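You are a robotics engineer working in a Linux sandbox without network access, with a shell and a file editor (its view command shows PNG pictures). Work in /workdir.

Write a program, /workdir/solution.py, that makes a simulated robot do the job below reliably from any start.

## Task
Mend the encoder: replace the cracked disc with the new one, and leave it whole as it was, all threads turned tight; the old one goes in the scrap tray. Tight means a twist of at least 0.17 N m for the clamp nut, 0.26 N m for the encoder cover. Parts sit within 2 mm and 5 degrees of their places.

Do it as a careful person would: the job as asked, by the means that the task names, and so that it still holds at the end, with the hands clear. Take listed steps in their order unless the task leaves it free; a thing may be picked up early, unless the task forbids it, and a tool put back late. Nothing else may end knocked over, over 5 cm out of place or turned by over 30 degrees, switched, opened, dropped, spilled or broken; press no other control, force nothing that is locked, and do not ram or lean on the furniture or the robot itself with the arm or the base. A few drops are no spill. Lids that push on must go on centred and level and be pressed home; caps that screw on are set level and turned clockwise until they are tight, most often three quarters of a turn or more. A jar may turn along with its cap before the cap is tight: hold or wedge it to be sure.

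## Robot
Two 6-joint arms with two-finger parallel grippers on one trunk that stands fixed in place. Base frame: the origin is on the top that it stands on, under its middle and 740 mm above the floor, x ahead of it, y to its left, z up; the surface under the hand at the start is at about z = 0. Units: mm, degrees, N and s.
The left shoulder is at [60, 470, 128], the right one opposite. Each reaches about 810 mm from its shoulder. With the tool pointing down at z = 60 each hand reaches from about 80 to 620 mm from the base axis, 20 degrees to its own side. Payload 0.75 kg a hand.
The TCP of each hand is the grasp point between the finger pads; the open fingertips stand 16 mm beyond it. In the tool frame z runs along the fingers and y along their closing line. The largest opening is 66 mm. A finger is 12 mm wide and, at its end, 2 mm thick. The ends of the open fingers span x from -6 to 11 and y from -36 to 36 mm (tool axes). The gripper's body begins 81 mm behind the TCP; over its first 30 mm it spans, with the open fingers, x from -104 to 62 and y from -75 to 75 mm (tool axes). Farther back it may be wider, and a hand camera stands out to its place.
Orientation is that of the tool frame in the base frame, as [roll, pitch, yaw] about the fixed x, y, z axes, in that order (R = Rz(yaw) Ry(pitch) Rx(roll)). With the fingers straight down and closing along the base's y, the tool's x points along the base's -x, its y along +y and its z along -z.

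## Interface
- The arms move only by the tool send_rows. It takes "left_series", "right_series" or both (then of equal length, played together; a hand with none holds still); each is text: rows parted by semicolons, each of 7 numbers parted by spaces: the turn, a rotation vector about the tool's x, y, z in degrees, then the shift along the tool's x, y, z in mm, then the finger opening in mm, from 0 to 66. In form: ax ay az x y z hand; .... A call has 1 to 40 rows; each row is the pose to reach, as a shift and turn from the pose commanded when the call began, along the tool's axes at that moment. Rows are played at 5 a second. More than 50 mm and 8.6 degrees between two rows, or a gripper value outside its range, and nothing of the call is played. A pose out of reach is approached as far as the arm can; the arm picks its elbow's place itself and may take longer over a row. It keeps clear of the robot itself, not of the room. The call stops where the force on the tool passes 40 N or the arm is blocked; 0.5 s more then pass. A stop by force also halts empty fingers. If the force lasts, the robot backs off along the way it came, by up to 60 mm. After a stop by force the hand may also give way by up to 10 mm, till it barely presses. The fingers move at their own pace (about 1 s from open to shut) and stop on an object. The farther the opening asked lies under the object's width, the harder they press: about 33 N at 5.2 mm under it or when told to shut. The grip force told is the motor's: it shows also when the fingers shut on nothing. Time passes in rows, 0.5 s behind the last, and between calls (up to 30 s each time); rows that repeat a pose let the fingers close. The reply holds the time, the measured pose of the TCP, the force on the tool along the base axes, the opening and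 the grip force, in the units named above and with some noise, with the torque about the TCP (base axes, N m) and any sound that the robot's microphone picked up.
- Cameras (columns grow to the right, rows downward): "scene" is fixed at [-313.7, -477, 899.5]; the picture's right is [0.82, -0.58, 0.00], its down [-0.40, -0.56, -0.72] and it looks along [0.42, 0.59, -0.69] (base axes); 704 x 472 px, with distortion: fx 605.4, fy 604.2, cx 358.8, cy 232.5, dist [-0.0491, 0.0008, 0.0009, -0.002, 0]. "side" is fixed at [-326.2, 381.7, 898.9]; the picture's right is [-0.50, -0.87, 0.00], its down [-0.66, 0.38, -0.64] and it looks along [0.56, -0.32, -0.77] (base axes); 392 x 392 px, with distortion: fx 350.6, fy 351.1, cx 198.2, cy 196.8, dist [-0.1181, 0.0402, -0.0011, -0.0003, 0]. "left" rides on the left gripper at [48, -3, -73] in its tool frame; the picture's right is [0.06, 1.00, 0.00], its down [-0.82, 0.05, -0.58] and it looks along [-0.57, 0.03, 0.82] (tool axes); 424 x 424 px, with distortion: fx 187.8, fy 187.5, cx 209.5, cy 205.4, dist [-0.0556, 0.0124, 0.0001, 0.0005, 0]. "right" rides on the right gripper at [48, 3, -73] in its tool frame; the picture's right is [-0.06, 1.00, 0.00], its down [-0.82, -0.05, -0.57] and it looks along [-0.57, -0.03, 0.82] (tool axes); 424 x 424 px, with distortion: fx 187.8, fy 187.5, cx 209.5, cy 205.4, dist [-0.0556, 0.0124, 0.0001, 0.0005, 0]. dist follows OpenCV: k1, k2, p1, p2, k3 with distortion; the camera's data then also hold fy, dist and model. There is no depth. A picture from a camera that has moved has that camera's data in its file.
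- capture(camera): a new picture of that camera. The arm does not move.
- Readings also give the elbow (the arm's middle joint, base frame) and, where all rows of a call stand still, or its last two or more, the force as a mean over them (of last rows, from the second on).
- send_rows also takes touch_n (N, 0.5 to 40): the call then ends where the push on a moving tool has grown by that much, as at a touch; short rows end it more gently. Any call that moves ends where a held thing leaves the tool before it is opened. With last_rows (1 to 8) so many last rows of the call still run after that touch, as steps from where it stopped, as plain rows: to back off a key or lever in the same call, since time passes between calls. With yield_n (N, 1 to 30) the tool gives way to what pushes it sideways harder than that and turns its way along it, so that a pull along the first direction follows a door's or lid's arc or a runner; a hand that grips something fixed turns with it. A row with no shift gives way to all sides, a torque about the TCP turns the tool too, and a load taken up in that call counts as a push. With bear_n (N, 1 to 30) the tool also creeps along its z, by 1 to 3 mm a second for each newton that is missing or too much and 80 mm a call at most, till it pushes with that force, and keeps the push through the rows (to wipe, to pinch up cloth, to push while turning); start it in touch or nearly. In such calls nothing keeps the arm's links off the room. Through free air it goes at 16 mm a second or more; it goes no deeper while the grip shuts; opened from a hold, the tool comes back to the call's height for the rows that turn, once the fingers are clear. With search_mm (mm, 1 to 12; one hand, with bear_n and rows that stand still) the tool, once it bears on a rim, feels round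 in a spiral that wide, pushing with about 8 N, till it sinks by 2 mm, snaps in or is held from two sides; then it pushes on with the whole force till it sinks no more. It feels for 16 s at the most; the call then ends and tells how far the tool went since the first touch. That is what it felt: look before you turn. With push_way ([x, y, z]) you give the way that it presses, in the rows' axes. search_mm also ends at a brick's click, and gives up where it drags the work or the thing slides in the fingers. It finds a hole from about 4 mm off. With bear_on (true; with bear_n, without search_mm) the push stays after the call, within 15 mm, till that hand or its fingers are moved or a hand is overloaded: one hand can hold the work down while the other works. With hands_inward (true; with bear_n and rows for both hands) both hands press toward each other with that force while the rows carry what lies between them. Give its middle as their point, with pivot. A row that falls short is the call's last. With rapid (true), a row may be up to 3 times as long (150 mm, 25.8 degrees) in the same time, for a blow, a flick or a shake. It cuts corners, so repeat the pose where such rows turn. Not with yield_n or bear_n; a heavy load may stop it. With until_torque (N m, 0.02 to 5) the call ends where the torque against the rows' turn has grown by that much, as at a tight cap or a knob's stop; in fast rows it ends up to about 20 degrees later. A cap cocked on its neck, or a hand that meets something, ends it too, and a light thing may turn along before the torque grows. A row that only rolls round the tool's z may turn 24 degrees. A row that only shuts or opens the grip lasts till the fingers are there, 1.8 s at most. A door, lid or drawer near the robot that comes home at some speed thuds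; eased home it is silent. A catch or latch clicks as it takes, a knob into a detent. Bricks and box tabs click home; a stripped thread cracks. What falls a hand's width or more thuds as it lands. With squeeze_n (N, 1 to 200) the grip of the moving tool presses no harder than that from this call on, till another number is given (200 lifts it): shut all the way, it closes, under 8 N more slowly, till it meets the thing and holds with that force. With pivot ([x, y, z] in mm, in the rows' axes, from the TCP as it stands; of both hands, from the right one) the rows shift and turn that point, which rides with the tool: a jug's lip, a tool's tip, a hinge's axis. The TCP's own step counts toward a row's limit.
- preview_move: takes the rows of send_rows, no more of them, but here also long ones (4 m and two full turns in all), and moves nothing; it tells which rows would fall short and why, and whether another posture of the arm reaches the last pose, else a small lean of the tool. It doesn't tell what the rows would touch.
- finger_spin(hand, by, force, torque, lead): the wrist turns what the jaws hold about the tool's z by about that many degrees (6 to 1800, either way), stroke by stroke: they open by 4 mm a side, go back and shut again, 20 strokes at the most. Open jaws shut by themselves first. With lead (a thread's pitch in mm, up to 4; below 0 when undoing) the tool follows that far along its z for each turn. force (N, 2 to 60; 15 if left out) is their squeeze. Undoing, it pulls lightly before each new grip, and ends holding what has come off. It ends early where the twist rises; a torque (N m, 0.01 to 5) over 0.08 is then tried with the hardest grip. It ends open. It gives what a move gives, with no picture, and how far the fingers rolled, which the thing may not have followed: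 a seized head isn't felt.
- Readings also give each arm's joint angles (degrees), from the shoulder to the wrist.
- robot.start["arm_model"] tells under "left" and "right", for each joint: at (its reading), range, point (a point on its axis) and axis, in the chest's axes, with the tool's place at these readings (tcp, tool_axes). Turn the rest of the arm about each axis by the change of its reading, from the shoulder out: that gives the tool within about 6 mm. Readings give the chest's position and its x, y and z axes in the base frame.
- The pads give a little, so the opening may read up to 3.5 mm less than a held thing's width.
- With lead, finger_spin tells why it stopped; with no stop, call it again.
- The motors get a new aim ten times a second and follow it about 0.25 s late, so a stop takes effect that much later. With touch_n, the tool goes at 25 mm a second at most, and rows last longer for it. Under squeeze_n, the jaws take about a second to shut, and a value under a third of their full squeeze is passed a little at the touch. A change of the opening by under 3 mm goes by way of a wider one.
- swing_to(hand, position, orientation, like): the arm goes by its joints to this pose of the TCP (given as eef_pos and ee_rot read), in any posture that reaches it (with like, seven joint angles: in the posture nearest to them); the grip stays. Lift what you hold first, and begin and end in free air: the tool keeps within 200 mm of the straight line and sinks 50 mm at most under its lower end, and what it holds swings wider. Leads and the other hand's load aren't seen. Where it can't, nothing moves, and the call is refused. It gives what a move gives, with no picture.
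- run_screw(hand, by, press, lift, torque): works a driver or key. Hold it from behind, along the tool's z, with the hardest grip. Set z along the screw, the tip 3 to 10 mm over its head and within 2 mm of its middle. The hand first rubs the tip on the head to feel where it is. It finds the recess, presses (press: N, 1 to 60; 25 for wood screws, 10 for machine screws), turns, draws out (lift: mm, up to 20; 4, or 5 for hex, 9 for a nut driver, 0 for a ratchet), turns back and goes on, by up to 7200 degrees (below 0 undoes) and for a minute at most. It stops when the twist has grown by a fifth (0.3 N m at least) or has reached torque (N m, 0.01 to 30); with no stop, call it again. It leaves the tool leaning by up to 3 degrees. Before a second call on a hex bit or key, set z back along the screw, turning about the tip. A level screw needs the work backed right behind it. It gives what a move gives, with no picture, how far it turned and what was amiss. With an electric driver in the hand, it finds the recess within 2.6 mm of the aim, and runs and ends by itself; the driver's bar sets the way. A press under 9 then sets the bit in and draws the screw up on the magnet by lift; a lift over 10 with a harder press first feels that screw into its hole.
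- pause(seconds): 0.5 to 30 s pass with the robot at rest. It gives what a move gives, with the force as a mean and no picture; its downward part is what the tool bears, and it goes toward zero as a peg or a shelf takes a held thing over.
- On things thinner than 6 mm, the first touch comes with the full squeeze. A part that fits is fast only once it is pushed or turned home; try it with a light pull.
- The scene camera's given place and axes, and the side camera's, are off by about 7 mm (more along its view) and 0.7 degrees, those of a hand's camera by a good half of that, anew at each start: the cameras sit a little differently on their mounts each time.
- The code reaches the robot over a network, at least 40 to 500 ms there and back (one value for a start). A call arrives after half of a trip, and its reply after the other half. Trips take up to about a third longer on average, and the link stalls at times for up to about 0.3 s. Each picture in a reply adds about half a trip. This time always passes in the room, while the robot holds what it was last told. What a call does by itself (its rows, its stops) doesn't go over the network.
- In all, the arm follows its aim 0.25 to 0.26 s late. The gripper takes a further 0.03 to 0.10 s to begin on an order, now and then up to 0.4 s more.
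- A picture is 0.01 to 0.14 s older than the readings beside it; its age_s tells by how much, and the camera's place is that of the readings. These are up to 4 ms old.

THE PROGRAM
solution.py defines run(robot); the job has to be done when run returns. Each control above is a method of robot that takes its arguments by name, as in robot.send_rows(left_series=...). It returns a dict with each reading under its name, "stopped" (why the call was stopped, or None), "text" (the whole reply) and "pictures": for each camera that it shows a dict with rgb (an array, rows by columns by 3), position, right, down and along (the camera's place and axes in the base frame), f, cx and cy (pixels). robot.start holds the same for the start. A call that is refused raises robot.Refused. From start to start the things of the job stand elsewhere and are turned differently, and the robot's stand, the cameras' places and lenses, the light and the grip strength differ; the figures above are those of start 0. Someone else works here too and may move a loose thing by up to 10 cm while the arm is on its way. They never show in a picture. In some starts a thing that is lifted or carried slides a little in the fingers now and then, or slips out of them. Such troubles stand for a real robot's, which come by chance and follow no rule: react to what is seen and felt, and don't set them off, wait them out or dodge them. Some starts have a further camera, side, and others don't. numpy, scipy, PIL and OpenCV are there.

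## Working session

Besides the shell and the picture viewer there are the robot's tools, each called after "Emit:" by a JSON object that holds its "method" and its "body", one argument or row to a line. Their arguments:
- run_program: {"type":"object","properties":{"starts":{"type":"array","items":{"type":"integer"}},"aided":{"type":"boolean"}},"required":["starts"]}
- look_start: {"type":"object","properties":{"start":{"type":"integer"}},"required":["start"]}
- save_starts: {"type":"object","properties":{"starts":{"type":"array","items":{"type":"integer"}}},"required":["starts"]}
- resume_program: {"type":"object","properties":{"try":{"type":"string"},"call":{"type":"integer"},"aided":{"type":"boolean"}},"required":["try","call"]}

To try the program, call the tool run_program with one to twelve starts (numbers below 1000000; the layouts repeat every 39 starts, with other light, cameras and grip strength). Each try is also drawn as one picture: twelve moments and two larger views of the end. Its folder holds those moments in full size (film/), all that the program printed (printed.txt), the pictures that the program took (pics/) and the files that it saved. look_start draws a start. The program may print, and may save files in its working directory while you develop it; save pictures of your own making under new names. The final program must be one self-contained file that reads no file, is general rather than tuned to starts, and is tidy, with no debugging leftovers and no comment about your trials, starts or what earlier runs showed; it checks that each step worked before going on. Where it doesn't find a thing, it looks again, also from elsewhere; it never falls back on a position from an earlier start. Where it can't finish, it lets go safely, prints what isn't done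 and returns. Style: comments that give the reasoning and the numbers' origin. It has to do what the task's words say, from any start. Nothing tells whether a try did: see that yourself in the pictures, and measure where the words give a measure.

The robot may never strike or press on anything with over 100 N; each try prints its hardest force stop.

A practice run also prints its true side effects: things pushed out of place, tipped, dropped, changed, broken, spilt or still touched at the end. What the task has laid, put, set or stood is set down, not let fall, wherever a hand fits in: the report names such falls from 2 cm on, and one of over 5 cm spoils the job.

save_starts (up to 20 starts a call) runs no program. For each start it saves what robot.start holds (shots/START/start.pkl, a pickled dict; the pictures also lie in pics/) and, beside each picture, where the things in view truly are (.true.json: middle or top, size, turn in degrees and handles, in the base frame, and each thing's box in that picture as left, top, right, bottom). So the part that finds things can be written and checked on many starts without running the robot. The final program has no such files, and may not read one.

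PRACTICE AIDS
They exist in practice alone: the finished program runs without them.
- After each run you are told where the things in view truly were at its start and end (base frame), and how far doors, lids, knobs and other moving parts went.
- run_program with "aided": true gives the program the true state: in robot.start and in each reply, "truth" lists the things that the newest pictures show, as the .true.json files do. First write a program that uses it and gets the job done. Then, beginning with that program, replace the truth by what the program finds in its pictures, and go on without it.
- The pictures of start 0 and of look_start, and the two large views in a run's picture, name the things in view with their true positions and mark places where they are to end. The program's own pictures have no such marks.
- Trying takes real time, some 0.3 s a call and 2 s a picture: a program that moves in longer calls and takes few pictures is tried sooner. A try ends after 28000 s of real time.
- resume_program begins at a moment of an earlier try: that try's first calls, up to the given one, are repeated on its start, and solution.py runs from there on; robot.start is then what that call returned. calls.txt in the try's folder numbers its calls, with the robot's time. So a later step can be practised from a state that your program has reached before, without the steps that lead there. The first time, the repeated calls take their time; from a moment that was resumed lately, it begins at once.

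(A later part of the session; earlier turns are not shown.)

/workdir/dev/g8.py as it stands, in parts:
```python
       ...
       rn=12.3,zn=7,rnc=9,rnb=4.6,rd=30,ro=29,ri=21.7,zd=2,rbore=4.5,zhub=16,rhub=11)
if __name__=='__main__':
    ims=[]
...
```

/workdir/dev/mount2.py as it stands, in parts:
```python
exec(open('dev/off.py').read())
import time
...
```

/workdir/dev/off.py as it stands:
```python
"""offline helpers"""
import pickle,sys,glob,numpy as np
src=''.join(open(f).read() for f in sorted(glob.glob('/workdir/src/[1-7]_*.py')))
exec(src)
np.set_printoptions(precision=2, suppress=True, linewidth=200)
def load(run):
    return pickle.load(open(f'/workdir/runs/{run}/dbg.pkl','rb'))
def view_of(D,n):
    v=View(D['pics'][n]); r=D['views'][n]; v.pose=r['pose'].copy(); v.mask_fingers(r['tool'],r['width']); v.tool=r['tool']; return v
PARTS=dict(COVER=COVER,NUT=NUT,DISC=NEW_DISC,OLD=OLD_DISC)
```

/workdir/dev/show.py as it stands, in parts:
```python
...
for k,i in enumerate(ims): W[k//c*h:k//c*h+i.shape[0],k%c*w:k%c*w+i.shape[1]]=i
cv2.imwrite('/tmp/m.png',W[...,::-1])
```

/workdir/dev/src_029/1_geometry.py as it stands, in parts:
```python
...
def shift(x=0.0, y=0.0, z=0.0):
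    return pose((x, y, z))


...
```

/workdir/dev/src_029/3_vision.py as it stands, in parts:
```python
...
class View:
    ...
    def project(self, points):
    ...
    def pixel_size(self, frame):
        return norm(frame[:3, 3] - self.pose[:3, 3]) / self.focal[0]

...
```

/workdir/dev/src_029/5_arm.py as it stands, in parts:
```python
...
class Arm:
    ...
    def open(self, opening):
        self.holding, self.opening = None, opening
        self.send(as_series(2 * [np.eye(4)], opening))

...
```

```bash
cd /workdir; for r in 032_start13 032_start1; do n=$(grep -n "DROPPED clamp" runs/$r/log.txt | head -1 | cut -d: -f1); echo "## $r"; grep -m1 offsets runs/$r/log.txt | cut -c1-250; sed -n "$n,\$p" runs/$r/log.txt | grep -v "move miss" | sed -E 's/ n[0-9]+ \[[^]]*\]//; s/ Mz [-0-9.]+//' | cut -c1-200 | sed -n '8,62p'; done
```

```text
## 032_start13
   offsets [-0.    0.3  -0.52  3.33  0.19 -1.63] stand [169.57 133.14   0.04] leaflet (array([362.  , 260.  ,   0.04]), np.float64(-4.0)) tray [206. -98.] carrier [146. 342.] lying {'new disc': array([169.84, 284.32,   0.24])}
c156 t259.6 move/go/send  [264.8, 113.6, 94.5] q6 71.7 F [0.5, -0.8, 1.9] w 39.9 0.0  
=== fetch clamp nut (call 157)
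c158 t260.7 fetch/open/send  [264.8, 113.8, 94.2] q6 71.7 F [-0.1, -0.8, 1.9] w 39.9 0.0  
c159 t262.4 move/go/send  [265.6, 114.6, 169.9] q6 71.7 F [-0.2, -0.6, -1.6] w 39.9 0.1  
c160 t263.9 travel/roll/send  [266.2, 114.4, 171.5] q6 2.5 F [0.4, -0.3, -1.2] w 39.9 0.1  
c161 t265.8 move/go/send  [181.8, 141.4, 171.3] q6 1.3 F [2.4, -5.1, 1.0] w 39.9 0.0  
   fit p36 see_encoder HOUS m=0.97 at [170.06 132.05   0.  ] d [ 2.66 -1.71 -0.78] rot [-0.13 -0.17  0.02] tilt 0.2
   fit p36 measure_height NUT m=0.11 at [169.93 131.77  92.4 ] d [-0.   -0.01  0.7 ] rot [0.01 0.   0.  ] tilt 0.2
      height clamp nut 91.70 False
   spot p36 clamp nut None [(0.33, 89, array([259., -72.])), (0.32, 89, array([ 258., -143.])), (0.31, 0, array([256., -49.])), (0.3, 179, array([257., -49.]))]
c163 t269.4 move/go/send  [179.1, 141.6, 167.6] q6 41.2 F [1.6, -1.2, 1.7] w 39.9 0.2  
   fit p37 see_encoder HOUS m=0.98 at [170.63 132.83   0.41] d [0.41 1.25 0.41] rot [-0.15 -0.09  0.03] tilt 0.2
   fit p37 measure_height NUT m=0.09 at [170.93 132.73  94.73] d [ 0.03 -0.07  2.62] rot [0.04 0.03 0.  ] tilt 0.1
      height clamp nut 91.70 False
   spot p37 clamp nut ('0.60', array([252.59,  93.33,  -0.86]), array([ 0., -0.,  1.])) [(0.6, 0, array([253.,  93.])), (0.58, 90, array([266.,  93.])), (0.57, 179, array([252.,  93.])), (0.49, 90, ar
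=== pick_up clamp nut  (call 164)
c166 t272.4 move/go/send  [260.3, 102.8, 167.0] q6 51.5 F [-3.2, 3.5, -0.8] w 39.9 0.0  
c167 t274.6 move/go/send  [262.3, 98.6, 63.8] q6 52.1 F [0.8, -1.1, 2.2] w 39.9 0.1  
   fit p38 fit_lying NUT m=0.57 at [251.07  94.43  -5.83] d [-1.52  1.09 -4.96] rot [0.02 0.   0.  ] tilt 0.0
c169 t275.9 move/go/send  [257.7, 99.4, 56.7] q6 52.1 F [1.6, -1.4, 2.6] w 39.9 0.0  
c170 t277.1 move/go/send  [257.0, 101.0, 55.7] q6 51.5 F [2.3, -5.1, -1.8] w 39.9 0.1  
c171 t278.3 move/go/send  [259.3, 100.3, 57.0] q6 51.5 F [0.4, 1.2, -3.3] w 39.9 0.1  
c172 t283.3 lower/go/send {'touch_n': 8} [260.7, 100.9, 16.4] q6 51.7 F [-0.4, 0.8, 0.4] w 39.9 0.0 stopped in row 19 (left hand): the force on the tool changed by as much as was asked; the commanded 
c173 t284.6 lower/go/send {'touch_n': 8} [261.3, 99.4, 16.3] q6 51.4 F [-1.7, 4.7, 0.1] w 39.9 0.2  
   fit p39 fit_lying NUT m=0.62 at [252.43  93.93  -8.45] d [ 1.36 -0.5  -2.62] rot [ 0.06  0.32 -0.  ] tilt 0.3
c175 t285.9 move/go/send  [261.2, 99.0, 15.9] q6 51.3 F [-5.0, 8.2, 9.4] w 40.6 2.2  
c176 t287.0 move/go/send  [261.2, 99.0, 15.9] q6 51.1 F [-2.7, 6.2, 18.2] w 40.6 2.3  
c177 t288.2 move/go/send  [261.1, 98.9, 16.0] q6 51.1 F [-2.8, 6.4, 28.3] w 41.2 3.6  
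c178 t289.4 move/go/send  [261.1, 98.5, 16.3] q6 51.4 F [-5.9, 12.0, 31.6] w 41.2 4.0  
c179 t290.4 move/go/send  [261.0, 97.3, 16.1] q6 51.2 F [0.9, -1.0, 0.7] w 43.9 0.0 stopped in row 3 (left hand): the force on the tool passed its limit at 43 N (the readings are from after the stop);
>>> Mishap: the arm was held up: stopped in row 3 (left hand): the force on the tool passed its limit at 43 N (the readings are from after the stop); the commanded pose is now the measured one.
=== back_off (call 179)
c180 t291.5 back_off/open/send  [260.7, 97.2, 16.3] q6 51.2 F [-0.3, -0.1, 0.5] w 60.1 0.1  ['stops so far: 1, the hardest at 43 N']
c181 t293.5 back_off/go/send  [262.4, 97.7, 63.7] q6 51.4 F [-0.2, 1.8, -3.7] w 60.1 0.0  ['stops so far: 1, the hardest at 43 N']
c182 t295.6 back_off/go/send  [263.9, 97.7, 172.9] q6 51.7 F [-0.3, 0.8, -3.4] w 60.1 0.1  ['stops so far: 1, the hardest at 43 N']
=== fetch clamp nut (call 182)
c183 t296.8 fetch/open/send  [264.0, 97.6, 173.3] q6 51.8 F [0.7, -1.1, -3.0] w 39.9 0.0  ['stops so far: 1, the hardest at 43 N']
c184 t300.0 move/go/send  [260.3, 101.0, 170.9] q6 1.8 F [3.2, -5.3, 1.0] w 39.9 0.0  ['stops so far: 1, the hardest at 43 N']
   spot p40 clamp nut ('0.69', array([251.33,  94.54,   0.89]), array([-0., -0.,  1.])) [(0.69, 0, array([251.,  95.])), (0.52, 179, array([252.,  94.])), (0.5, 89, array([257., -68.])), (0.42, 89, ar
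=== pick_up clamp nut  (call 185)
c187 t302.6 travel/roll/send  [259.9, 101.5, 170.7] q6 -108.0 F [2.1, -3.0, 0.9] w 39.9 0.2  ['stops so far: 1, the hardest at 43 N']
c188 t304.8 move/go/send  [259.7, 98.8, 68.8] q6 -108.6 F [-0.1, -0.8, 2.5] w 39.9 0.0  ['stops so far: 1, the hardest at 43 N']
   fit p41 fit_lying NUT m=0.64 at [251.51  93.73  -4.35] d [ 0.18 -0.81 -5.25] rot [0.06 0.08 0.  ] tilt 0.3
c190 t310.1 lower/go/send {'touch_n': 8} [260.3, 98.8, 15.9] q6 -108.5 F [-1.9, 0.8, 7.5] w 39.6 0.1  ['stops so far: 1, the hardest at 43 N']
   fit p42 fit_lying NUT m=0.41 at [249.19  93.14  -2.59] d [-2.32 -0.58  1.77] rot [0.05 0.02 0.  ] tilt 0.3
>>> Mishap: the clamp nut is no longer where it was.
=== back_off (call 191)
c192 t311.3 back_off/open/send  [259.6, 105.1, 16.5] q6 -108.5 F [-5.4, 9.4, 15.6] w 53.8 0.1  ['stops so far: 1, the hardest at 43 N']
c193 t313.3 back_off/go/send  [259.7, 105.8, 54.6] q6 -108.5 F [-0.3, 0.2, -3.4] w 55.8 0.0  ['stops so far: 1, the hardest at 43 N']
c194 t315.4 back_off/go/send  [261.2, 105.1, 172.2] q6 -109.0 F [-0.9, 0.9, -2.4] w 55.8 0.1  ['stops so far: 1, the hardest at 43 N']
=== fetch clamp nut (call 194)
c195 t316.6 fetch/open/send  [261.5, 104.8, 173.6] q6 -109.0 F [0.7, -1.6, -1.7] w 39.6 0.1  ['stops so far: 1, the hardest at 43 N']
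c196 t318.4 travel/roll/send  [261.6, 104.7, 174.2] q6 1.1 F [1.4, -1.8, -0.9] w 39.6 0.1  ['stops so far: 1, the hardest at 43 N']
   spot p43 clamp nut ('0.58', array([251.89,  94.65,  19.69]), array([ 0., -0., -1.])) [(0.58, 179, array([252.,  95.])), (0.56, 0, array([252.,  95.])), (0.48, 89, array([257., -68.])), (0.42, 89, a
=== turn_up clamp nut (call 197)
## 032_start1
   offsets [-0.   -0.05 -0.12 -0.06  0.57 -2.9 ] stand [173.04 139.79  -1.97] leaflet (array([344.  , 234.  ,  -1.97]), np.float64(-8.5)) tray [214. -92.] carrier [142. 340.] lying {'new disc': array([220.97,  55.18,  -1.88])}
c209 t377.0 move/go/send  [119.1, 290.5, 171.0] q6 73.1 F [1.9, -3.2, 1.9] w 40.0 0.1  
c210 t378.9 move/go/send  [117.4, 289.8, 94.0] q6 73.0 F [0.3, -0.2, 2.0] w 40.0 0.0  
=== fetch clamp nut (call 211)
c212 t380.4 fetch/open/send  [117.3, 290.0, 93.8] q6 73.0 F [0.4, -0.1, 2.2] w 40.0 0.2  
c213 t382.3 move/go/send  [116.6, 289.2, 168.5] q6 73.0 F [0.6, 0.0, -3.9] w 40.0 0.0  
c214 t383.8 travel/roll/send  [117.3, 289.3, 169.3] q6 3.9 F [-1.0, -0.2, -3.3] w 40.0 0.1  
c215 t386.7 move/go/send  [171.2, 138.5, 168.0] q6 2.8 F [-1.8, 4.0, -1.3] w 40.0 0.1  
   fit p49 see_encoder HOUS m=0.95 at [173.23 140.18  -1.85] d [-0.44 -0.43 -0.68] rot [-0.18 -0.25  0.17] tilt 0.3
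   fit p49 measure_height NUT m=0.08 at [173.   139.96  92.08] d [ 0.01 -0.03  2.23] rot [ 0.02  0.01 -0.  ] tilt 0.3
      height clamp nut 91.70 False
   spot p49 clamp nut None [(0.33, 0, array([262., -38.])), (0.3, 89, array([269., -60.])), (0.29, 90, array([252., -43.])), (0.29, 89, array([266., -62.]))]
c217 t390.7 move/go/send  [172.7, 138.6, 168.4] q6 42.6 F [0.5, -0.3, -0.7] w 40.0 0.1  
   fit p50 see_encoder HOUS m=0.95 at [172.75 139.94  -1.79] d [-0.64  0.24  0.07] rot [-0.13 -0.23  0.16] tilt 0.3
   fit p50 measure_height NUT m=0.15 at [172.8  139.87  90.38] d [-0.01 -0.03  0.47] rot [ 0.01 -0.    0.  ] tilt 0.3
      height clamp nut 91.70 False
   spot p50 clamp nut None [(0.33, 0, array([220., 191.])), (0.29, 89, array([218., 181.])), (0.25, 179, array([220., 191.])), (0.25, 89, array([268., 237.]))]
c219 t396.9 move/go/send  [186.7, 342.4, 294.3] q6 3.2 F [-0.7, -0.3, -3.3] w 40.0 0.0  
   spot p51 clamp nut None [(0.34, 89, array([199., 226.])), (0.34, 89, array([258., 237.])), (0.31, 179, array([271., 234.])), (0.31, 0, array([268., 213.]))]
c221 t401.6 move/go/send  [27.7, 292.5, 294.6] q6 3.4 F [1.3, 1.2, -2.2] w 40.0 0.0  
   spot p52 clamp nut ('0.42', array([122.57, 280.91,  10.15]), array([-0.54,  0.84,  0.  ])) [(0.55, 0, array([116., 293.])), (0.48, 179, array([116., 293.])), (0.42, 89, array([123., 281.])), (0.39,
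c223 t406.4 move/go/send  [119.9, 278.6, 168.9] q6 2.9 F [0.5, -0.8, 2.1] w 40.0 0.0  
   spot p53 clamp nut ('0.75', array([117.08, 291.69,  -2.96]), array([0., 0., 1.])) [(0.75, 0, array([117., 292.])), (0.64, 179, array([117., 292.])), (0.36, 90, array([128., 287.])), (0.33, 89, arra
=== pick_up clamp nut  (call 224)
c226 t410.1 move/go/send  [117.0, 291.4, 169.3] q6 -37.7 F [0.6, -4.6, 1.6] w 40.0 0.0  
c227 t412.5 move/go/send  [118.5, 289.4, 59.5] q6 -37.4 F [1.1, 0.0, 3.2] w 40.0 0.1  
   fit p54 fit_lying NUT m=0.40 at [118.73 293.67   1.  ] d [1.65 1.98 3.95] rot [-0.04  0.04  0.  ] tilt 0.1
>>> Mishap: the clamp nut is no longer where it was.
=== back_off (call 228)
c229 t414.1 back_off/open/send  [117.4, 289.7, 59.5] q6 -37.0 F [1.2, 0.1, 0.3] w 56.0 0.1  
c230 t416.2 back_off/go/send  [116.2, 290.5, 105.6] q6 -36.9 F [-0.7, 0.6, -3.3] w 56.0 0.1  
c231 t418.1 back_off/go/send  [115.1, 292.1, 169.3] q6 -36.8 F [-1.1, 0.3, -3.3] w 56.0 0.1  
=== fetch clamp nut (call 231)
c232 t419.4 fetch/open/send  [116.2, 291.8, 170.2] q6 -36.8 F [1.1, -1.1, -2.1] w 40.0 0.0  
c233 t422.4 move/go/send  [119.6, 289.3, 169.8] q6 3.3 F [0.2, 2.8, -2.5] w 40.0 0.0  
   spot p55 clamp nut ('0.56', array([116.79, 291.94,  -1.58]), array([-0., -0.,  1.])) [(0.56, 179, array([117., 292.])), (0.56, 0, array([117., 292.])), (0.36, 90, array([122., 285.])), (0.33, 89, a
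=== pick_up clamp nut  (call 234)
c236 t425.2 travel/roll/send  [119.5, 288.4, 169.8] q6 122.3 F [-0.3, -1.2, -1.3] w 40.0 0.1  
c237 t427.5 move/go/send  [117.7, 289.6, 63.1] q6 123.6 F [0.5, 0.2, 1.8] w 40.0 0.0  
   fit p56 fit_lying NUT m=0.42 at [117.72 291.6   -0.43] d [ 0.93 -0.34  1.15] rot [ 0.07 -0.16 -0.  ] tilt 0.3
>>> Mishap: the clamp nut is no longer where it was.
=== back_off (call 238)
c239 t429.4 back_off/open/send  [117.5, 289.9, 62.0] q6 123.6 F [1.5, -0.3, 1.7] w 56.0 0.1  
c240 t431.5 back_off/go/send  [116.2, 289.6, 107.1] q6 123.6 F [-1.3, 0.2, -3.6] w 56.0 0.0  
c241 t433.4 back_off/go/send  [115.6, 289.3, 170.5] q6 123.7 F [-0.5, 0.0, -3.9] w 56.0 0.1  
=== fetch clamp nut (call 241)
c242 t434.9 fetch/open/send  [115.6, 289.9, 171.2] q6 123.8 F [0.3, 1.0, -2.2] w 40.0 0.0  
c243 t437.0 travel/roll/send  [116.8, 289.0, 171.7] q6 3.1 F [0.2, -1.0, -1.1] w 40.0 0.0  
   spot p57 clamp nut ('0.60', array([116.9 , 292.  ,  -2.61]), array([ 0., -0.,  1.])) [(0.6, 0, array([117., 292.])), (0.58, 179, array([117., 292.])), (0.37, 90, array([109., 302.])), (0.35, 90, ar
=== pick_up clamp nut  (call 244)
c246 t440.3 travel/roll/send  [117.0, 288.9, 172.1] q6 152.4 F [0.9, -2.2, -0.6] w 40.0 0.1  
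c247 t442.6 move/go/send  [117.3, 291.4, 60.2] q6 153.1 F [-0.8, -0.5, 2.8] w 40.0 0.1  
   fit p58 fit_lying NUT m=0.44 at [118.27 292.    -1.28] d [ 1.36 -0.    1.32] rot [ 0.09 -0.08 -0.  ] tilt 0.1
>>> Mishap: the clamp nut is no longer where it was.
=== back_off (call 248)
c249 t444.2 back_off/open/send  [117.4, 291.8, 59.7] q6 153.1 F [-0.6, -0.8, 1.8] w 56.0 0.1  
```

```bash
cd /workdir; cat > dev/drops.py <<'EOF'
exec(open('dev/off.py').read())
def drops(runs='032'):
    for f in sorted(glob.glob(f'runs/{runs}_start*/data.pkl')):
        r=f.split('/')[1]; D=load(r)
        for d in pickle.load(open(f,'rb')):
            if d['truth']['centre'][2]>0: yield r,D,d
if __name__=='__main__' and sys.argv[0].endswith('drops.py'):
    ims=[]
    for r,D,d in drops():
        if d['part']!=sys.argv[1] or d['truth']['tilt']<20: continue
        v=view_of(D,d['pic']); c=np.array(d['truth']['centre'],float)
        s=D['snap'][d['call']][1]['stand'][:3,3]; enc=np.array([175,140,0]) 
        p=v.project((c+s-enc)[None])[0]; h=int((26 if 'nut' in d['part'] else 62)/v.pixel_size(shift(*c)))
        rgb=np.pad(np.asarray(D['pics'][d['pic']]['rgb']).astype(np.uint8),((200,200),(200,200),(0,0)))
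        x,y=np.clip(np.int32(p),-50,470)+200; im=cv2.resize(rgb[y-h:y+h,x-h:x+h],(200,200),interpolation=cv2.INTER_CUBIC)
        cv2.putText(im,f"{r[9:]} p{d['pic']} t{d['truth']['tilt']} z{d['z']}",(2,12),0,.45,(255,255,0),1); ims.append(im)
    ims+=[np.zeros_like(ims[0])]*(-len(ims)%8)
    cv2.imwrite('/tmp/m.png',np.vstack([np.hstack(ims[k:k+8]) for k in range(0,len(ims),8)])[...,::-1])
EOF
python dev/drops.py "clamp nut"
```

```text
(no output)
```

View /tmp/m.png

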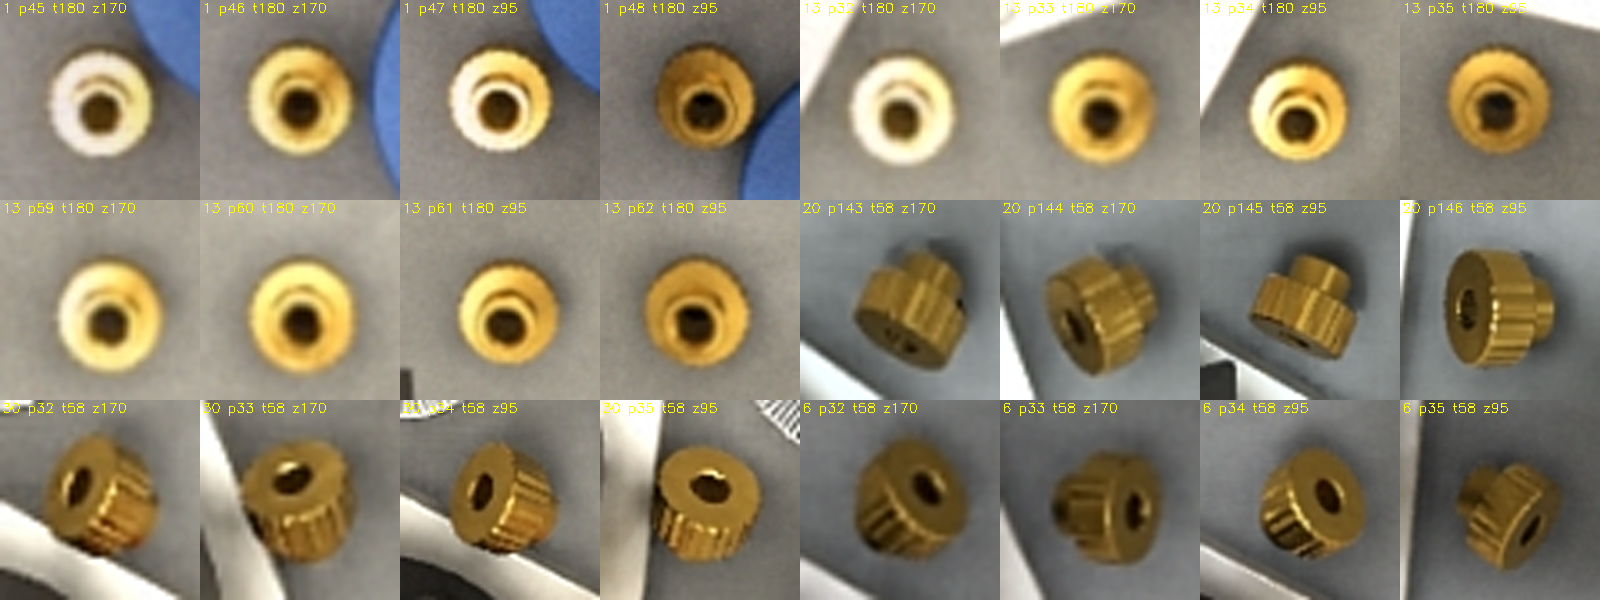

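```bash
cd /workdir; r=032_start13; sed -n "/=== turn_up clamp nut (call 197)/,\$p" runs/$r/log.txt | grep -v "move miss" | sed -E "s/ n[0-9]+ \[[^]]*\]//; s/ Mz [-0-9.]+//; s/\['stops.*//" | cut -c1-170 | head -75; echo; r=032_start1; n=$(grep -n "passed its limit" runs/$r/log.txt | head -1 | cut -d: -f1); sed -n "$((n-12)),$((n+1))p" runs/$r/log.txt | grep -v "move miss" | sed -E "s/ n[0-9]+ \[[^]]*\]//; s/ Mz [-0-9.]+//; s/\['stops.*//" | cut -c1-170; grep -n "truth leaflet" runs/$r/log.txt
```

```text
=== turn_up clamp nut (call 197)
=== pick_up clamp nut  (call 197)
c199 t321.2 travel/roll/send  [262.6, 103.4, 174.7] q6 -136.7 F [1.8, -4.5, 0.0] w 39.6 0.1  
c200 t326.4 move/go/send  [299.2, 98.3, 167.5] q6 -126.9 F [-5.7, 5.7, -1.8] w 39.6 0.0  
c201 t328.8 move/go/send  [295.9, 102.1, 48.9] q6 -137.8 F [-0.7, -1.0, 4.7] w 39.6 0.1  
   fit p44 fit_lying NUT m=0.54 at [250.67  95.14  18.96] d [-1.22  0.49 -0.72] rot [-0.02  0.35 -0.  ] tilt 179.7
c203 t330.0 move/go/send  [294.1, 103.6, 40.7] q6 -137.8 F [-6.3, 6.7, 1.6] w 39.6 0.0  
c204 t331.2 move/go/send  [293.9, 102.7, 39.2] q6 -137.7 F [3.9, -4.7, -0.1] w 39.6 0.0  
c205 t332.3 move/go/send  [294.6, 102.6, 40.6] q6 -137.5 F [1.0, -1.9, -1.7] w 39.6 0.0  
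c206 t333.5 move/go/send  [295.6, 102.6, 44.0] q6 -137.6 F [4.1, -3.7, -2.4] w 39.6 0.1  
c207 t337.9 lower/go/send {'touch_n': 8} [265.2, 105.1, 13.5] q6 -139.7 F [4.0, -4.9, -1.7] w 39.6 0.0  
   fit p45 fit_lying NUT m=0.54 at [252.74  94.31  19.3 ] d [ 2.07 -0.84  0.34] rot [0.13 0.5  0.  ] tilt 179.2
c209 t339.1 move/go/send  [266.0, 103.4, 16.4] q6 -139.8 F [-4.4, 4.7, 0.3] w 39.6 0.0  
c210 t340.3 move/go/send  [265.5, 103.2, 13.0] q6 -139.8 F [-3.7, 3.3, 2.4] w 39.9 0.6  
   truth clamp nut [257.0, 102.0, 10.0] tilt 180 yaw -72.0
c211 t341.6 pick_up/close_on/send  [266.0, 103.8, 12.7] q6 -139.4 F [-0.4, 1.8, 3.3] w 23.8 32.7  
=== lift clamp nut [-6.62  0.    4.28] (call 211)
   truth clamp nut [258.0, 102.0, 33.0] tilt 179 yaw -72.0
c212 t343.6 lift/go/send  [266.4, 103.5, 36.0] q6 -137.6 F [-0.6, 0.1, -3.6] w 23.8 33.1  
   truth clamp nut [257.0, 102.0, 163.0] tilt 180 yaw -72.0
c213 t346.0 move/go/send  [266.8, 102.4, 165.4] q6 -126.9 F [0.0, 0.9, -3.3] w 23.8 33.5  
      in hand p46 clamp nut True [-8.72 -0.09  7.71] [  -0.8  -135.27   -0.  ] 0.44
=== set_aside clamp nut (call 214)
c215 preview left hand would fall short: row 4, 5, 6, 7, 8 (row 4: joint 6 at its end (1 is at the shoulder); short by 8.0 mm and 131.0 degrees; another posture of the ar
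c216 preview left hand would fall short: row 4, 5, 6, 7, 8 (row 4: joint 6 at its end (1 is at the shoulder); short by 8.0 mm and 122.0 degrees; another posture of the ar
c217 preview left hand would fall short: row 4, 5, 6, 7, 8 (row 4: joint 6 at its end (1 is at the shoulder); short by 12.0 mm and 132.0 degrees; another posture of the a
c218 preview left hand would fall short: row 3, 4 (row 3: joint 5 at its end (1 is at the shoulder); short by 2.0 mm and 3.0 degrees; another posture of the arm reaches t
c219 preview left hand would fall short: row 5, 6, 7, 8 (row 5: joint 6 at its end (1 is at the shoulder); short by 8.0 mm and 83.0 degrees; another posture of the arm re
c220 preview left hand would fall short: row 4, 5, 6, 7, 8 (row 4: joint 6 at its end (1 is at the shoulder); short by 12.0 mm and 124.0 degrees; another posture of the a
c221 preview left hand would fall short: row 4, 5, 6, 7, 8 (row 4: joint 6 at its end (1 is at the shoulder); short by 15.0 mm and 113.0 degrees; another posture of the a
c222 preview left hand would fall short: row 4, 5, 6, 7, 8 (row 4: joint 6 at its end (1 is at the shoulder); short by 16.0 mm and 124.0 degrees; another posture of the a
=== set_down clamp nut [276.   200.     0.04] -40 -90.0 (call 224)
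   truth clamp nut [258.0, 100.0, 166.0] tilt 113 yaw 28.0
c225 t348.9 travel/roll/send  [266.8, 100.4, 168.6] q6 -23.8 F [2.4, -1.1, -1.8] w 23.8 33.1  
   truth clamp nut [279.0, 202.0, 165.0] tilt 90 yaw -1.0
c226 t353.5 move/go/send  [283.0, 190.4, 178.4] q6 -29.4 F [2.4, -5.5, -1.5] w 23.8 33.1  
   truth clamp nut [279.0, 204.0, 68.0] tilt 90 yaw 0.0
c227 t355.7 move/go/send  [284.4, 191.3, 81.2] q6 -23.7 F [-0.3, -0.9, 1.8] w 23.8 32.8  
      in hand p47 clamp nut True [-8.01 -0.49  6.49] [   0.   -135.06    0.  ] 0.39
   truth clamp nut [281.0, 205.0, 59.0] tilt 89 yaw -1.0
c229 t356.9 move/go/send  [286.8, 192.6, 71.4] q6 -23.6 F [0.1, -0.7, 1.3] w 23.8 33.1  
   truth clamp nut [281.0, 205.0, 13.0] tilt 89 yaw -1.0
c230 t361.3 lower/go/send {'touch_n': 8} [286.7, 192.0, 25.4] q6 -21.3 F [1.3, -2.8, -0.3] w 23.8 32.9 stopped in row 19 (left hand): the force on the tool changed by as 
   truth clamp nut [281.0, 204.0, 12.0] tilt 90 yaw -1.0
c231 t362.6 lower/go/send {'touch_n': 8} [286.9, 191.6, 25.0] q6 -21.6 F [-0.3, 0.0, 0.3] w 23.8 33.1 stopped in row 4 (left hand): the force on the tool changed by as mu
   truth clamp nut [286.0, 205.0, 13.0] tilt 90 yaw -1.0
c232 t363.8 let_go/open/send  [286.9, 191.6, 25.0] q6 -21.7 F [0.2, -0.4, 0.3] w 39.9 0.0  
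c233 t365.7 let_go/go/send  [288.2, 159.7, 61.7] q6 -23.5 F [-3.0, 6.5, 0.0] w 39.9 0.1  
   fit p48 fit_lying NUT m=0.64 at [281.64 186.34   9.37] d [ 5.21  0.11 -1.65] rot [-0.13  0.    0.64] tilt 90.0
=== turn_up clamp nut (call 234)
=== pick_up clamp nut  (call 234)
c236 t368.1 move/go/send  [286.5, 158.3, 172.8] q6 -30.9 F [-0.6, 0.0, -2.5] w 39.9 0.0  
c237 t369.6 travel/roll/send  [287.6, 158.1, 174.9] q6 -123.4 F [-0.3, 0.2, -1.6] w 39.9 0.1  
c238 t378.2 move/go/send  [279.1, 245.3, 165.4] q6 -92.5 F [2.4, -2.5, 0.5] w 39.9 0.1  
c239 t382.2 move/go/send  [276.4, 243.7, 45.8] q6 -124.0 F [1.5, 0.7, 2.1] w 39.9 0.1  
   fit p49 fit_lying NUT m=0.57 at [282.22 185.79  14.86] d [ 0.58 -0.55  5.49] rot [ 0.16 -0.01 -1.31] tilt 89.8
c241 t383.6 move/go/send  [276.6, 242.1, 48.9] q6 -121.1 F [-2.5, 1.3, -0.5] w 39.9 0.1  
c242 t388.0 lower/go/send {'touch_n': 8} [276.5, 209.5, 19.9] q6 -129.5 F [-2.9, 2.9, 2.8] w 39.9 0.2  
   fit p50 fit_lying NUT m=0.68 at [282.3  184.2   13.35] d [ 0.08 -1.6  -1.51] rot [-0.11  0.01 -0.95] tilt 90.0
c244 t389.3 move/go/send  [275.7, 208.6, 18.6] q6 -128.8 F [-3.5, 1.9, 0.5] w 39.9 0.0  
   truth clamp nut [285.0, 205.0, 13.0] tilt 90 yaw -1.0
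c245 t390.8 pick_up/close_on/send  [276.1, 208.5, 18.6] q6 -128.8 F [-2.5, 1.5, 0.3] w 23.4 33.2  
=== lift clamp nut [-6.62  0.   19.52] (call 245)
   truth clamp nut [286.0, 205.0, 39.0] tilt 90 yaw -1.0
c246 t392.8 lift/go/send  [278.3, 209.5, 44.2] q6 -119.6 F [-0.3, 0.4, -3.7] w 23.4 32.5  
   truth clamp nut [288.0, 205.0, 159.0] tilt 90 yaw -1.0
c247 t396.7 move/go/send  [283.9, 211.5, 161.8] q6 -88.4 F [-0.4, 0.6, -3.8] w 23.4 33.3  
      in hand p51 clamp nut True [-5.24  0.12 19.83] [  0.06 -44.97  -0.  ] 0.49
=== set_aside clamp nut (call 248)
c249 preview left hand would fall short: row 5, 6, 7, 8 (row 5: joint 6 at its end (1 is at the shoulder); short by 3.0 mm and 69.0 degrees; another posture of the arm re
=== set_down clamp nut [292.   104.     0.04] 140 -8.0 (call 250)
   truth clamp nut [286.0, 200.0, 165.0] tilt 1 yaw 179.0
c251 t399.5 travel/roll/send  [282.6, 210.4, 164.3] q6 89.5 F [-0.7, 0.5, -3.3] w 23.4 33.3  
   truth clamp nut [298.0, 114.0, 160.0] tilt 9 yaw 176.0
c252 t402.7 move/go/send  [296.7, 122.6, 161.8] q6 109.9 F [-3.1, 3.3, -2.6] w 23.4 33.5  

c282 t494.8 fetch/open/send  [115.9, 290.1, 170.4] q6 153.4 F [0.0, -0.2, -1.3] w 40.0 0.2  
c283 t497.1 travel/roll/send  [116.3, 290.4, 171.0] q6 3.5 F [-0.8, 0.7, -2.1] w 40.0 0.1  
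   spot p65 clamp nut ('0.60', array([116.95, 291.87,  -1.46]), array([ 0., -0.,  1.])) [(0.6, 0, array([117., 292.])), (0.53, 179, array([117., 292.])), (0.38, 89, array
=== pick_up clamp nut  (call 284)
c286 t499.5 travel/roll/send  [116.0, 290.1, 171.4] q6 -66.4 F [-0.4, 1.2, -1.7] w 40.0 0.0  
c287 t501.8 move/go/send  [117.4, 290.3, 61.7] q6 -67.2 F [0.7, -0.7, 2.2] w 40.0 0.0  
   fit p66 fit_lying NUT m=0.59 at [119.51 293.6   -7.44] d [ 2.56  1.73 -5.99] rot [ 0.09  0.09 -0.  ] tilt 0.2
c289 t507.1 lower/go/send {'touch_n': 8} [118.8, 291.7, 15.2] q6 -67.1 F [-0.3, 2.2, 4.9] w 39.7 0.0 stopped in row 21 (left hand): the force on the tool changed by as mu
c290 t508.4 lower/go/send {'touch_n': 8} [118.9, 291.7, 15.2] q6 -67.2 F [-2.3, 2.2, 5.1] w 39.7 0.0 stopped in row 3 (left hand): the force on the tool changed by as muc
   fit p67 fit_lying NUT m=0.59 at [119.19 293.48  -8.23] d [-0.32 -0.12 -0.79] rot [-0.37  0.61 -0.  ] tilt 0.7
c292 t510.3 move/go/send  [119.5, 291.2, 15.2] q6 -68.2 F [-4.6, 8.3, 31.3] w 38.0 0.2  
c293 t511.4 move/go/send  [119.1, 292.3, 15.4] q6 -69.1 F [-3.1, 4.2, 8.9] w 40.6 0.0 stopped in row 2 (left hand): the force on the tool passed its limit at 47 N (the re
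>>> Mishap: the arm was held up: stopped in row 2 (left hand): the force on the tool passed its limit at 47 N (the readings are from after the stop); the commanded pose i
```

```bash
cd /workdir && ls src dev && wc -l src/* && cat src/1_* src/2_*
```

```text
dev:
an1.py
an2.py
an3.py
an4.py
ba.py
base0.py
crop.py
dbg.py
drops.py
e1.py
e10.py
e11.py
e12.py
e2.py
e3.py
e4.py
e5.py
e6.py
e7.py
e8.py
e9.py
ed.py
g1.py
g2.py
g3.py
g4.py
g5.py
g6.py
g7.py
g8.py
kin.py
lg.sh
mk.sh
mont.py
mount2.py
off.py
pr.sh
puton.py
res.py
show.py
solution_021.py
src_021
src_026
src_029
sum.py
t1.py
tail.py
tight.py
vis.py
x1.py
x_drop.py
x_res.py

src:
1_geometry.py
2_shapes.py
3_vision.py
4_table.py
5_arm.py
6_scene.py
7_job.py
   90 src/1_geometry.py
  166 src/2_shapes.py
  175 src/3_vision.py
  114 src/4_table.py
  315 src/5_arm.py
  317 src/6_scene.py
  387 src/7_job.py
 1564 total
"""Replace the cracked code disc of the angle encoder, with the left arm.

The cover and the clamp nut are unscrewed and set aside, the old disc goes into
the scrap tray, the new one onto the shaft, and nut and cover are screwed tight.

The arm's readings are millimetres and degrees off, and the bores forgive about
2 mm. So each step is steered by the hand camera: outlines of known size are
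fitted to the edges in its pictures, which gives the pose of the encoder, of a
part on the table, and of a part between the fingers.

Lengths are in mm, angles in degrees, poses are 4 x 4 matrices in the base
frame. A part's own frame has its origin in the middle of its foot, z up.
"""
from dataclasses import dataclass

import cv2
import numpy as np
from numpy.linalg import inv, norm
from scipy.optimize import least_squares
from scipy.spatial.transform import Rotation


class Trouble(Exception):
    """A step did not come out as it should."""


class Slipped(Trouble):
    """The held part has left the fingers."""


# ---------------------------------------------------------------- geometry

def pose(place=(0, 0, 0), axes=np.eye(3)):
    result = np.eye(4)
    result[:3, :3], result[:3, 3] = axes, place
    return result


def rotation(vector):
    return Rotation.from_rotvec(vector, degrees=True).as_matrix()


def rotvec(axes):
    return Rotation.from_matrix(axes).as_rotvec(degrees=True)


def shift(x=0.0, y=0.0, z=0.0):
    return pose((x, y, z))


def turn(x=0.0, y=0.0, z=0.0):
    return pose(axes=rotation((x, y, z)))


def apply(frame, points):
    return np.asarray(points, float) @ frame[:3, :3].T + frame[:3, 3]


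def unit(vectors):
    return vectors / np.maximum(norm(vectors, axis=-1, keepdims=True), 1e-9)


def heading(vector):
    return np.degrees(np.arctan2(vector[1], vector[0]))


def tilt(frame):
    """The angle between a frame's z and that of the frame it is given in."""
    return np.degrees(np.arccos(np.clip(frame[2, 2], -1, 1)))


def untwisted(frame, like):
    """A round part's frame, spun about its own z to lie closest to `like`."""
    between = frame[:3, :3].T @ like[:3, :3]
    return frame @ turn(z=heading([between[0, 0] + between[1, 1],
                                   between[1, 0] - between[0, 1]]))


def read_pose(reply, hand):
    axes = Rotation.from_euler("xyz", reply[hand + "_ee_rot"], degrees=True)
    return pose(reply[hand + "_eef_pos"], axes.as_matrix())


def as_series(steps, opening):
    """Poses relative to the start of a call, as the text that the arm takes."""
    return ";".join(" ".join(f"{value:.3f}" for value in
                             (*rotvec(step[:3, :3]), *step[:3, 3], opening))
                    for step in steps)


# ------------------------------------------------------------------ shapes

# An edge is looked for in one of two layers of a picture: its brightness, or
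# red less blue, in which the orange cover and the brass nut stand out.
LIGHT, WARM = 0, 1


@dataclass(frozen=True)
class Shape:
    """A thing's edges, and the cylinders of it that hide what lies behind.

    Each edge ends with its layer and a sign: +1 where the layer is higher on
    the inner side, -1 where it is lower, 0 where that depends on the light.
    """
    solids: tuple = ()  # radius, foot, top
    rings: tuple = ()   # radius, height, ...
    walls: tuple = ()   # radius, foot, top, ...: a cylinder's two sides as seen
    lines: tuple = ()   # one end, other end, outward direction, ...

    def carrying(self, other, height):
        """This shape with a round one standing on its axis."""
        return Shape(
            self.solids + tuple((r, a + height, b + height) for r, a, b in other.solids),
            self.rings + tuple((r, z + height, *rest) for r, z, *rest in other.rings),
            self.walls + tuple((r, a + height, b + height, *rest)
                               for r, a, b, *rest in other.walls),
            self.lines)

    def hides(self, points, eye, margin):
        """Which lines of sight pass through the solids, grown by `margin`."""
        sight = eye - points
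        rise = np.where(abs(sight[:, 2]) < 1e-6, 1e-6, sight[:, 2])
        nearest = -(points[:, :2] * sight[:, :2]).sum(1) / ((sight[:, :2] ** 2).sum(1) + 1e-9)
        hidden = np.zeros(len(points), bool)
        for radius, foot, top in self.solids:
            ends = (np.array([[foot - margin], [top + margin]]) - points[:, 2]) / rise
            first, last = np.clip(np.sort(ends, 0), 0, 1)
            at = points + np.clip(nearest, first, last)[:, None] * sight
            hidden |= (last > first) & (norm(at[:, :2], axis=1) < radius + margin)
        return hidden

    def outline(self, eye, gap):
        """Points `gap` apart on the edges that `eye` sees.

        Columns: place (3), along the edge (3), outward (3), layer, sign.
        """
        rows = []

        def add(points, along, outward, *kind):
            rows.append(np.hstack([points] + [np.broadcast_to(v, (len(points), np.shape(v)[-1]))
                                              for v in (along, outward, kind)]))

        def add_line(a, b, outward, *kind):
            a, b = np.array(a, float), np.array(b, float)
            seen_length = norm(np.cross(b - a, unit(eye - a)))
            add(np.linspace(a, b, int(seen_length / gap) + 3)[1:-1], unit(b - a), outward, *kind)

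        for radius, z, *kind in self.rings:
            angles = np.linspace(0, 2 * np.pi, max(16, int(2 * np.pi * radius / gap)), False)
            outward = np.c_[np.cos(angles), np.sin(angles), 0 * angles]
            add(radius * outward + (0, 0, z), np.cross((0, 0, 1), outward), outward, *kind)
        for radius, foot, top, *kind in self.walls:
            if norm(eye[:2]) > 1.1 * radius:
                spread = np.degrees(np.arccos(radius / norm(eye[:2])))
                for angle in heading(eye) - spread, heading(eye) + spread:
                    outward = rotation((0, 0, angle))[:, 0]
                    add_line(radius * outward + (0, 0, foot), radius * outward + (0, 0, top),
                             outward, *kind)
        for line in self.lines:
            add_line(*line)
        edges = np.vstack(rows)
        return edges[~self.hides(edges[:, :3], eye, -0.2)]


# The sizes below are measured on the things themselves, from pictures taken
# all round them; the cover's 79 mm and the disc's 60 mm set the scale.
PLATE = 62.2  # half the side of the encoder's base plate
HOUSING = Shape(  # plate, black body with its lip, bright flange
    solids=((48.9, 5.7, 44.7), (49.9, 40, 44.7), (42.8, 44.7, 53.5)),
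    rings=((48.9, 5.7, LIGHT, -1), (49.9, 44.7, LIGHT, -1),
           (42.8, 44.7, LIGHT, 1), (42.8, 53.5, LIGHT, 1)),
    walls=((48.9, 5.7, 40, LIGHT, -1),),
    lines=tuple((*apply(turn(z=side), [(PLATE, -PLATE, 5.7), (PLATE, PLATE, 5.7), (1, 0, 0)]),
                 LIGHT, 1) for side in (0, 90, 180, 270)))
BOARD = Shape(solids=((35, 53.5, 63), (4, 63, 100)))  # cover's thread with the board, shaft
COVER_SHAPE = Shape(  # skirt and knob
    solids=((39.5, 0, 25.8), (23.7, 25.8, 56)),
    rings=((39.5, 0.3, WARM, 1), (39.5, 25.8, WARM, 1), (23.7, 56, WARM, 1)),
    walls=((39.5, 0, 25.8, WARM, 1), (23.7, 25.8, 56, WARM, 1)))
NUT_SHAPE = Shape(  # knurled head on a narrow collar, and both ends of the bore
    solids=((7, 0, 8.2), (12, 8.2, 19)),
    rings=((12, 19, WARM, 1), (12, 8.2, WARM, 1), (4.55, 19, LIGHT, -1),
           (7, 0, WARM, 1), (4.55, 0, LIGHT, -1)),
    walls=((12, 8.2, 19, WARM, 1), (7, 0, 8.2, WARM, 1)))
NEW_DISC_SHAPE = Shape(  # white rim, both ends of the dark slits, hub and bore
    solids=((30, 0, 3), (10.5, 3, 16)),
    rings=((30, 3, LIGHT, 1), (28.8, 3, LIGHT, -1), (22.4, 3, LIGHT, 1),
           (10.5, 16, LIGHT, 0), (4.5, 16, LIGHT, -1)))
OLD_DISC_SHAPE = Shape(  # the same, but brown round its grey hub
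    solids=NEW_DISC_SHAPE.solids,
    rings=((30, 3, WARM, 0), (22.4, 3, WARM, 1), (10.5, 3, WARM, -1),
           (10.5, 16, LIGHT, 0), (4.5, 16, LIGHT, -1)))

# A finger's outline as its camera sees it, in tool axes, with y counted from
# the pad: up the front ridge, the two corners of the tip, up the back edge.
FINGER = np.array([(12.65, 12.0, -8.1), (8.0, 2.0, 15.6), (8.0, 0.1, 15.6),
                   (-1.7, 0.0, 15.1), (-18.2, 4.5, -28.9)])
TIP = 15.5  # how far the tips stand beyond the TCP
PAD_MIDDLE = 3.0  # the tips' middle lies this far off the roll axis, along x


def finger_corners(opening):
    return [(FINGER + (0, opening / 2, 0)) * (1, side, 1) for side in (1, -1)]


def finger_shape(opening):
    lines = []
    for corners in finger_corners(opening):
        inward = (0, -np.sign(corners[0, 1]), 0)
        lines += [(corners[0], corners[1], (1, 0, 0), LIGHT, -1),
                  (corners[2], corners[3], inward, LIGHT, -1),
                  (corners[3], corners[4], inward, LIGHT, -1)]
    return Shape(lines=tuple(lines))


@dataclass(frozen=True)
class Part:
    name: str
    shape: Shape
    width: float        # across the place where it is gripped
    grip: float         # the TCP's height over its foot when it is gripped
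    waist: float        # the height over its foot at which the pads then press
    seat: float         # its foot's height over the table when it is home
    entry: float        # its foot's height where it first meets shaft or thread
    loose: float        # its foot's height when it has slid on as far as it goes
    pitch: float = 0.0
    tight: float = 0.0  # N m, from the task
    warm: bool = True   # orange, brass or brown, as against white

    @property
    def threaded(self):
        return self.pitch > 0

    @property
    def radius(self):
        return max(radius for radius, _, _ in self.shape.solids)

    @property
    def height(self):
        return max(top for _, _, top in self.shape.solids)

    @property
    def opening(self):
        """Leaves 8 mm of air a side, and keeps the tips within a disc's rim."""
        return min(self.width + 16, 66)


# The grips leave the tips 7 mm over the cover's shoulder, 3 mm over the nut's
# foot and 3 mm over a disc's face, so that they drag on nothing.
COVER = Part("cover", COVER_SHAPE, 47.4, 48.5, 44.5, 54, 62, 58.7, pitch=1.5, tight=0.26)
NUT = Part("clamp nut", NUT_SHAPE, 24, 18.5, 13.6, 84, 98, 91.7, pitch=1.25, tight=0.17)
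OLD_DISC = Part("old disc", OLD_DISC_SHAPE, 21, 21.5, 11, 68, 98, 68)
NEW_DISC = Part("new disc", NEW_DISC_SHAPE, 21, 21.5, 11, 68, 98, 68, warm=False)
CLOSED_ENCODER = HOUSING.carrying(COVER_SHAPE, COVER.seat)
```

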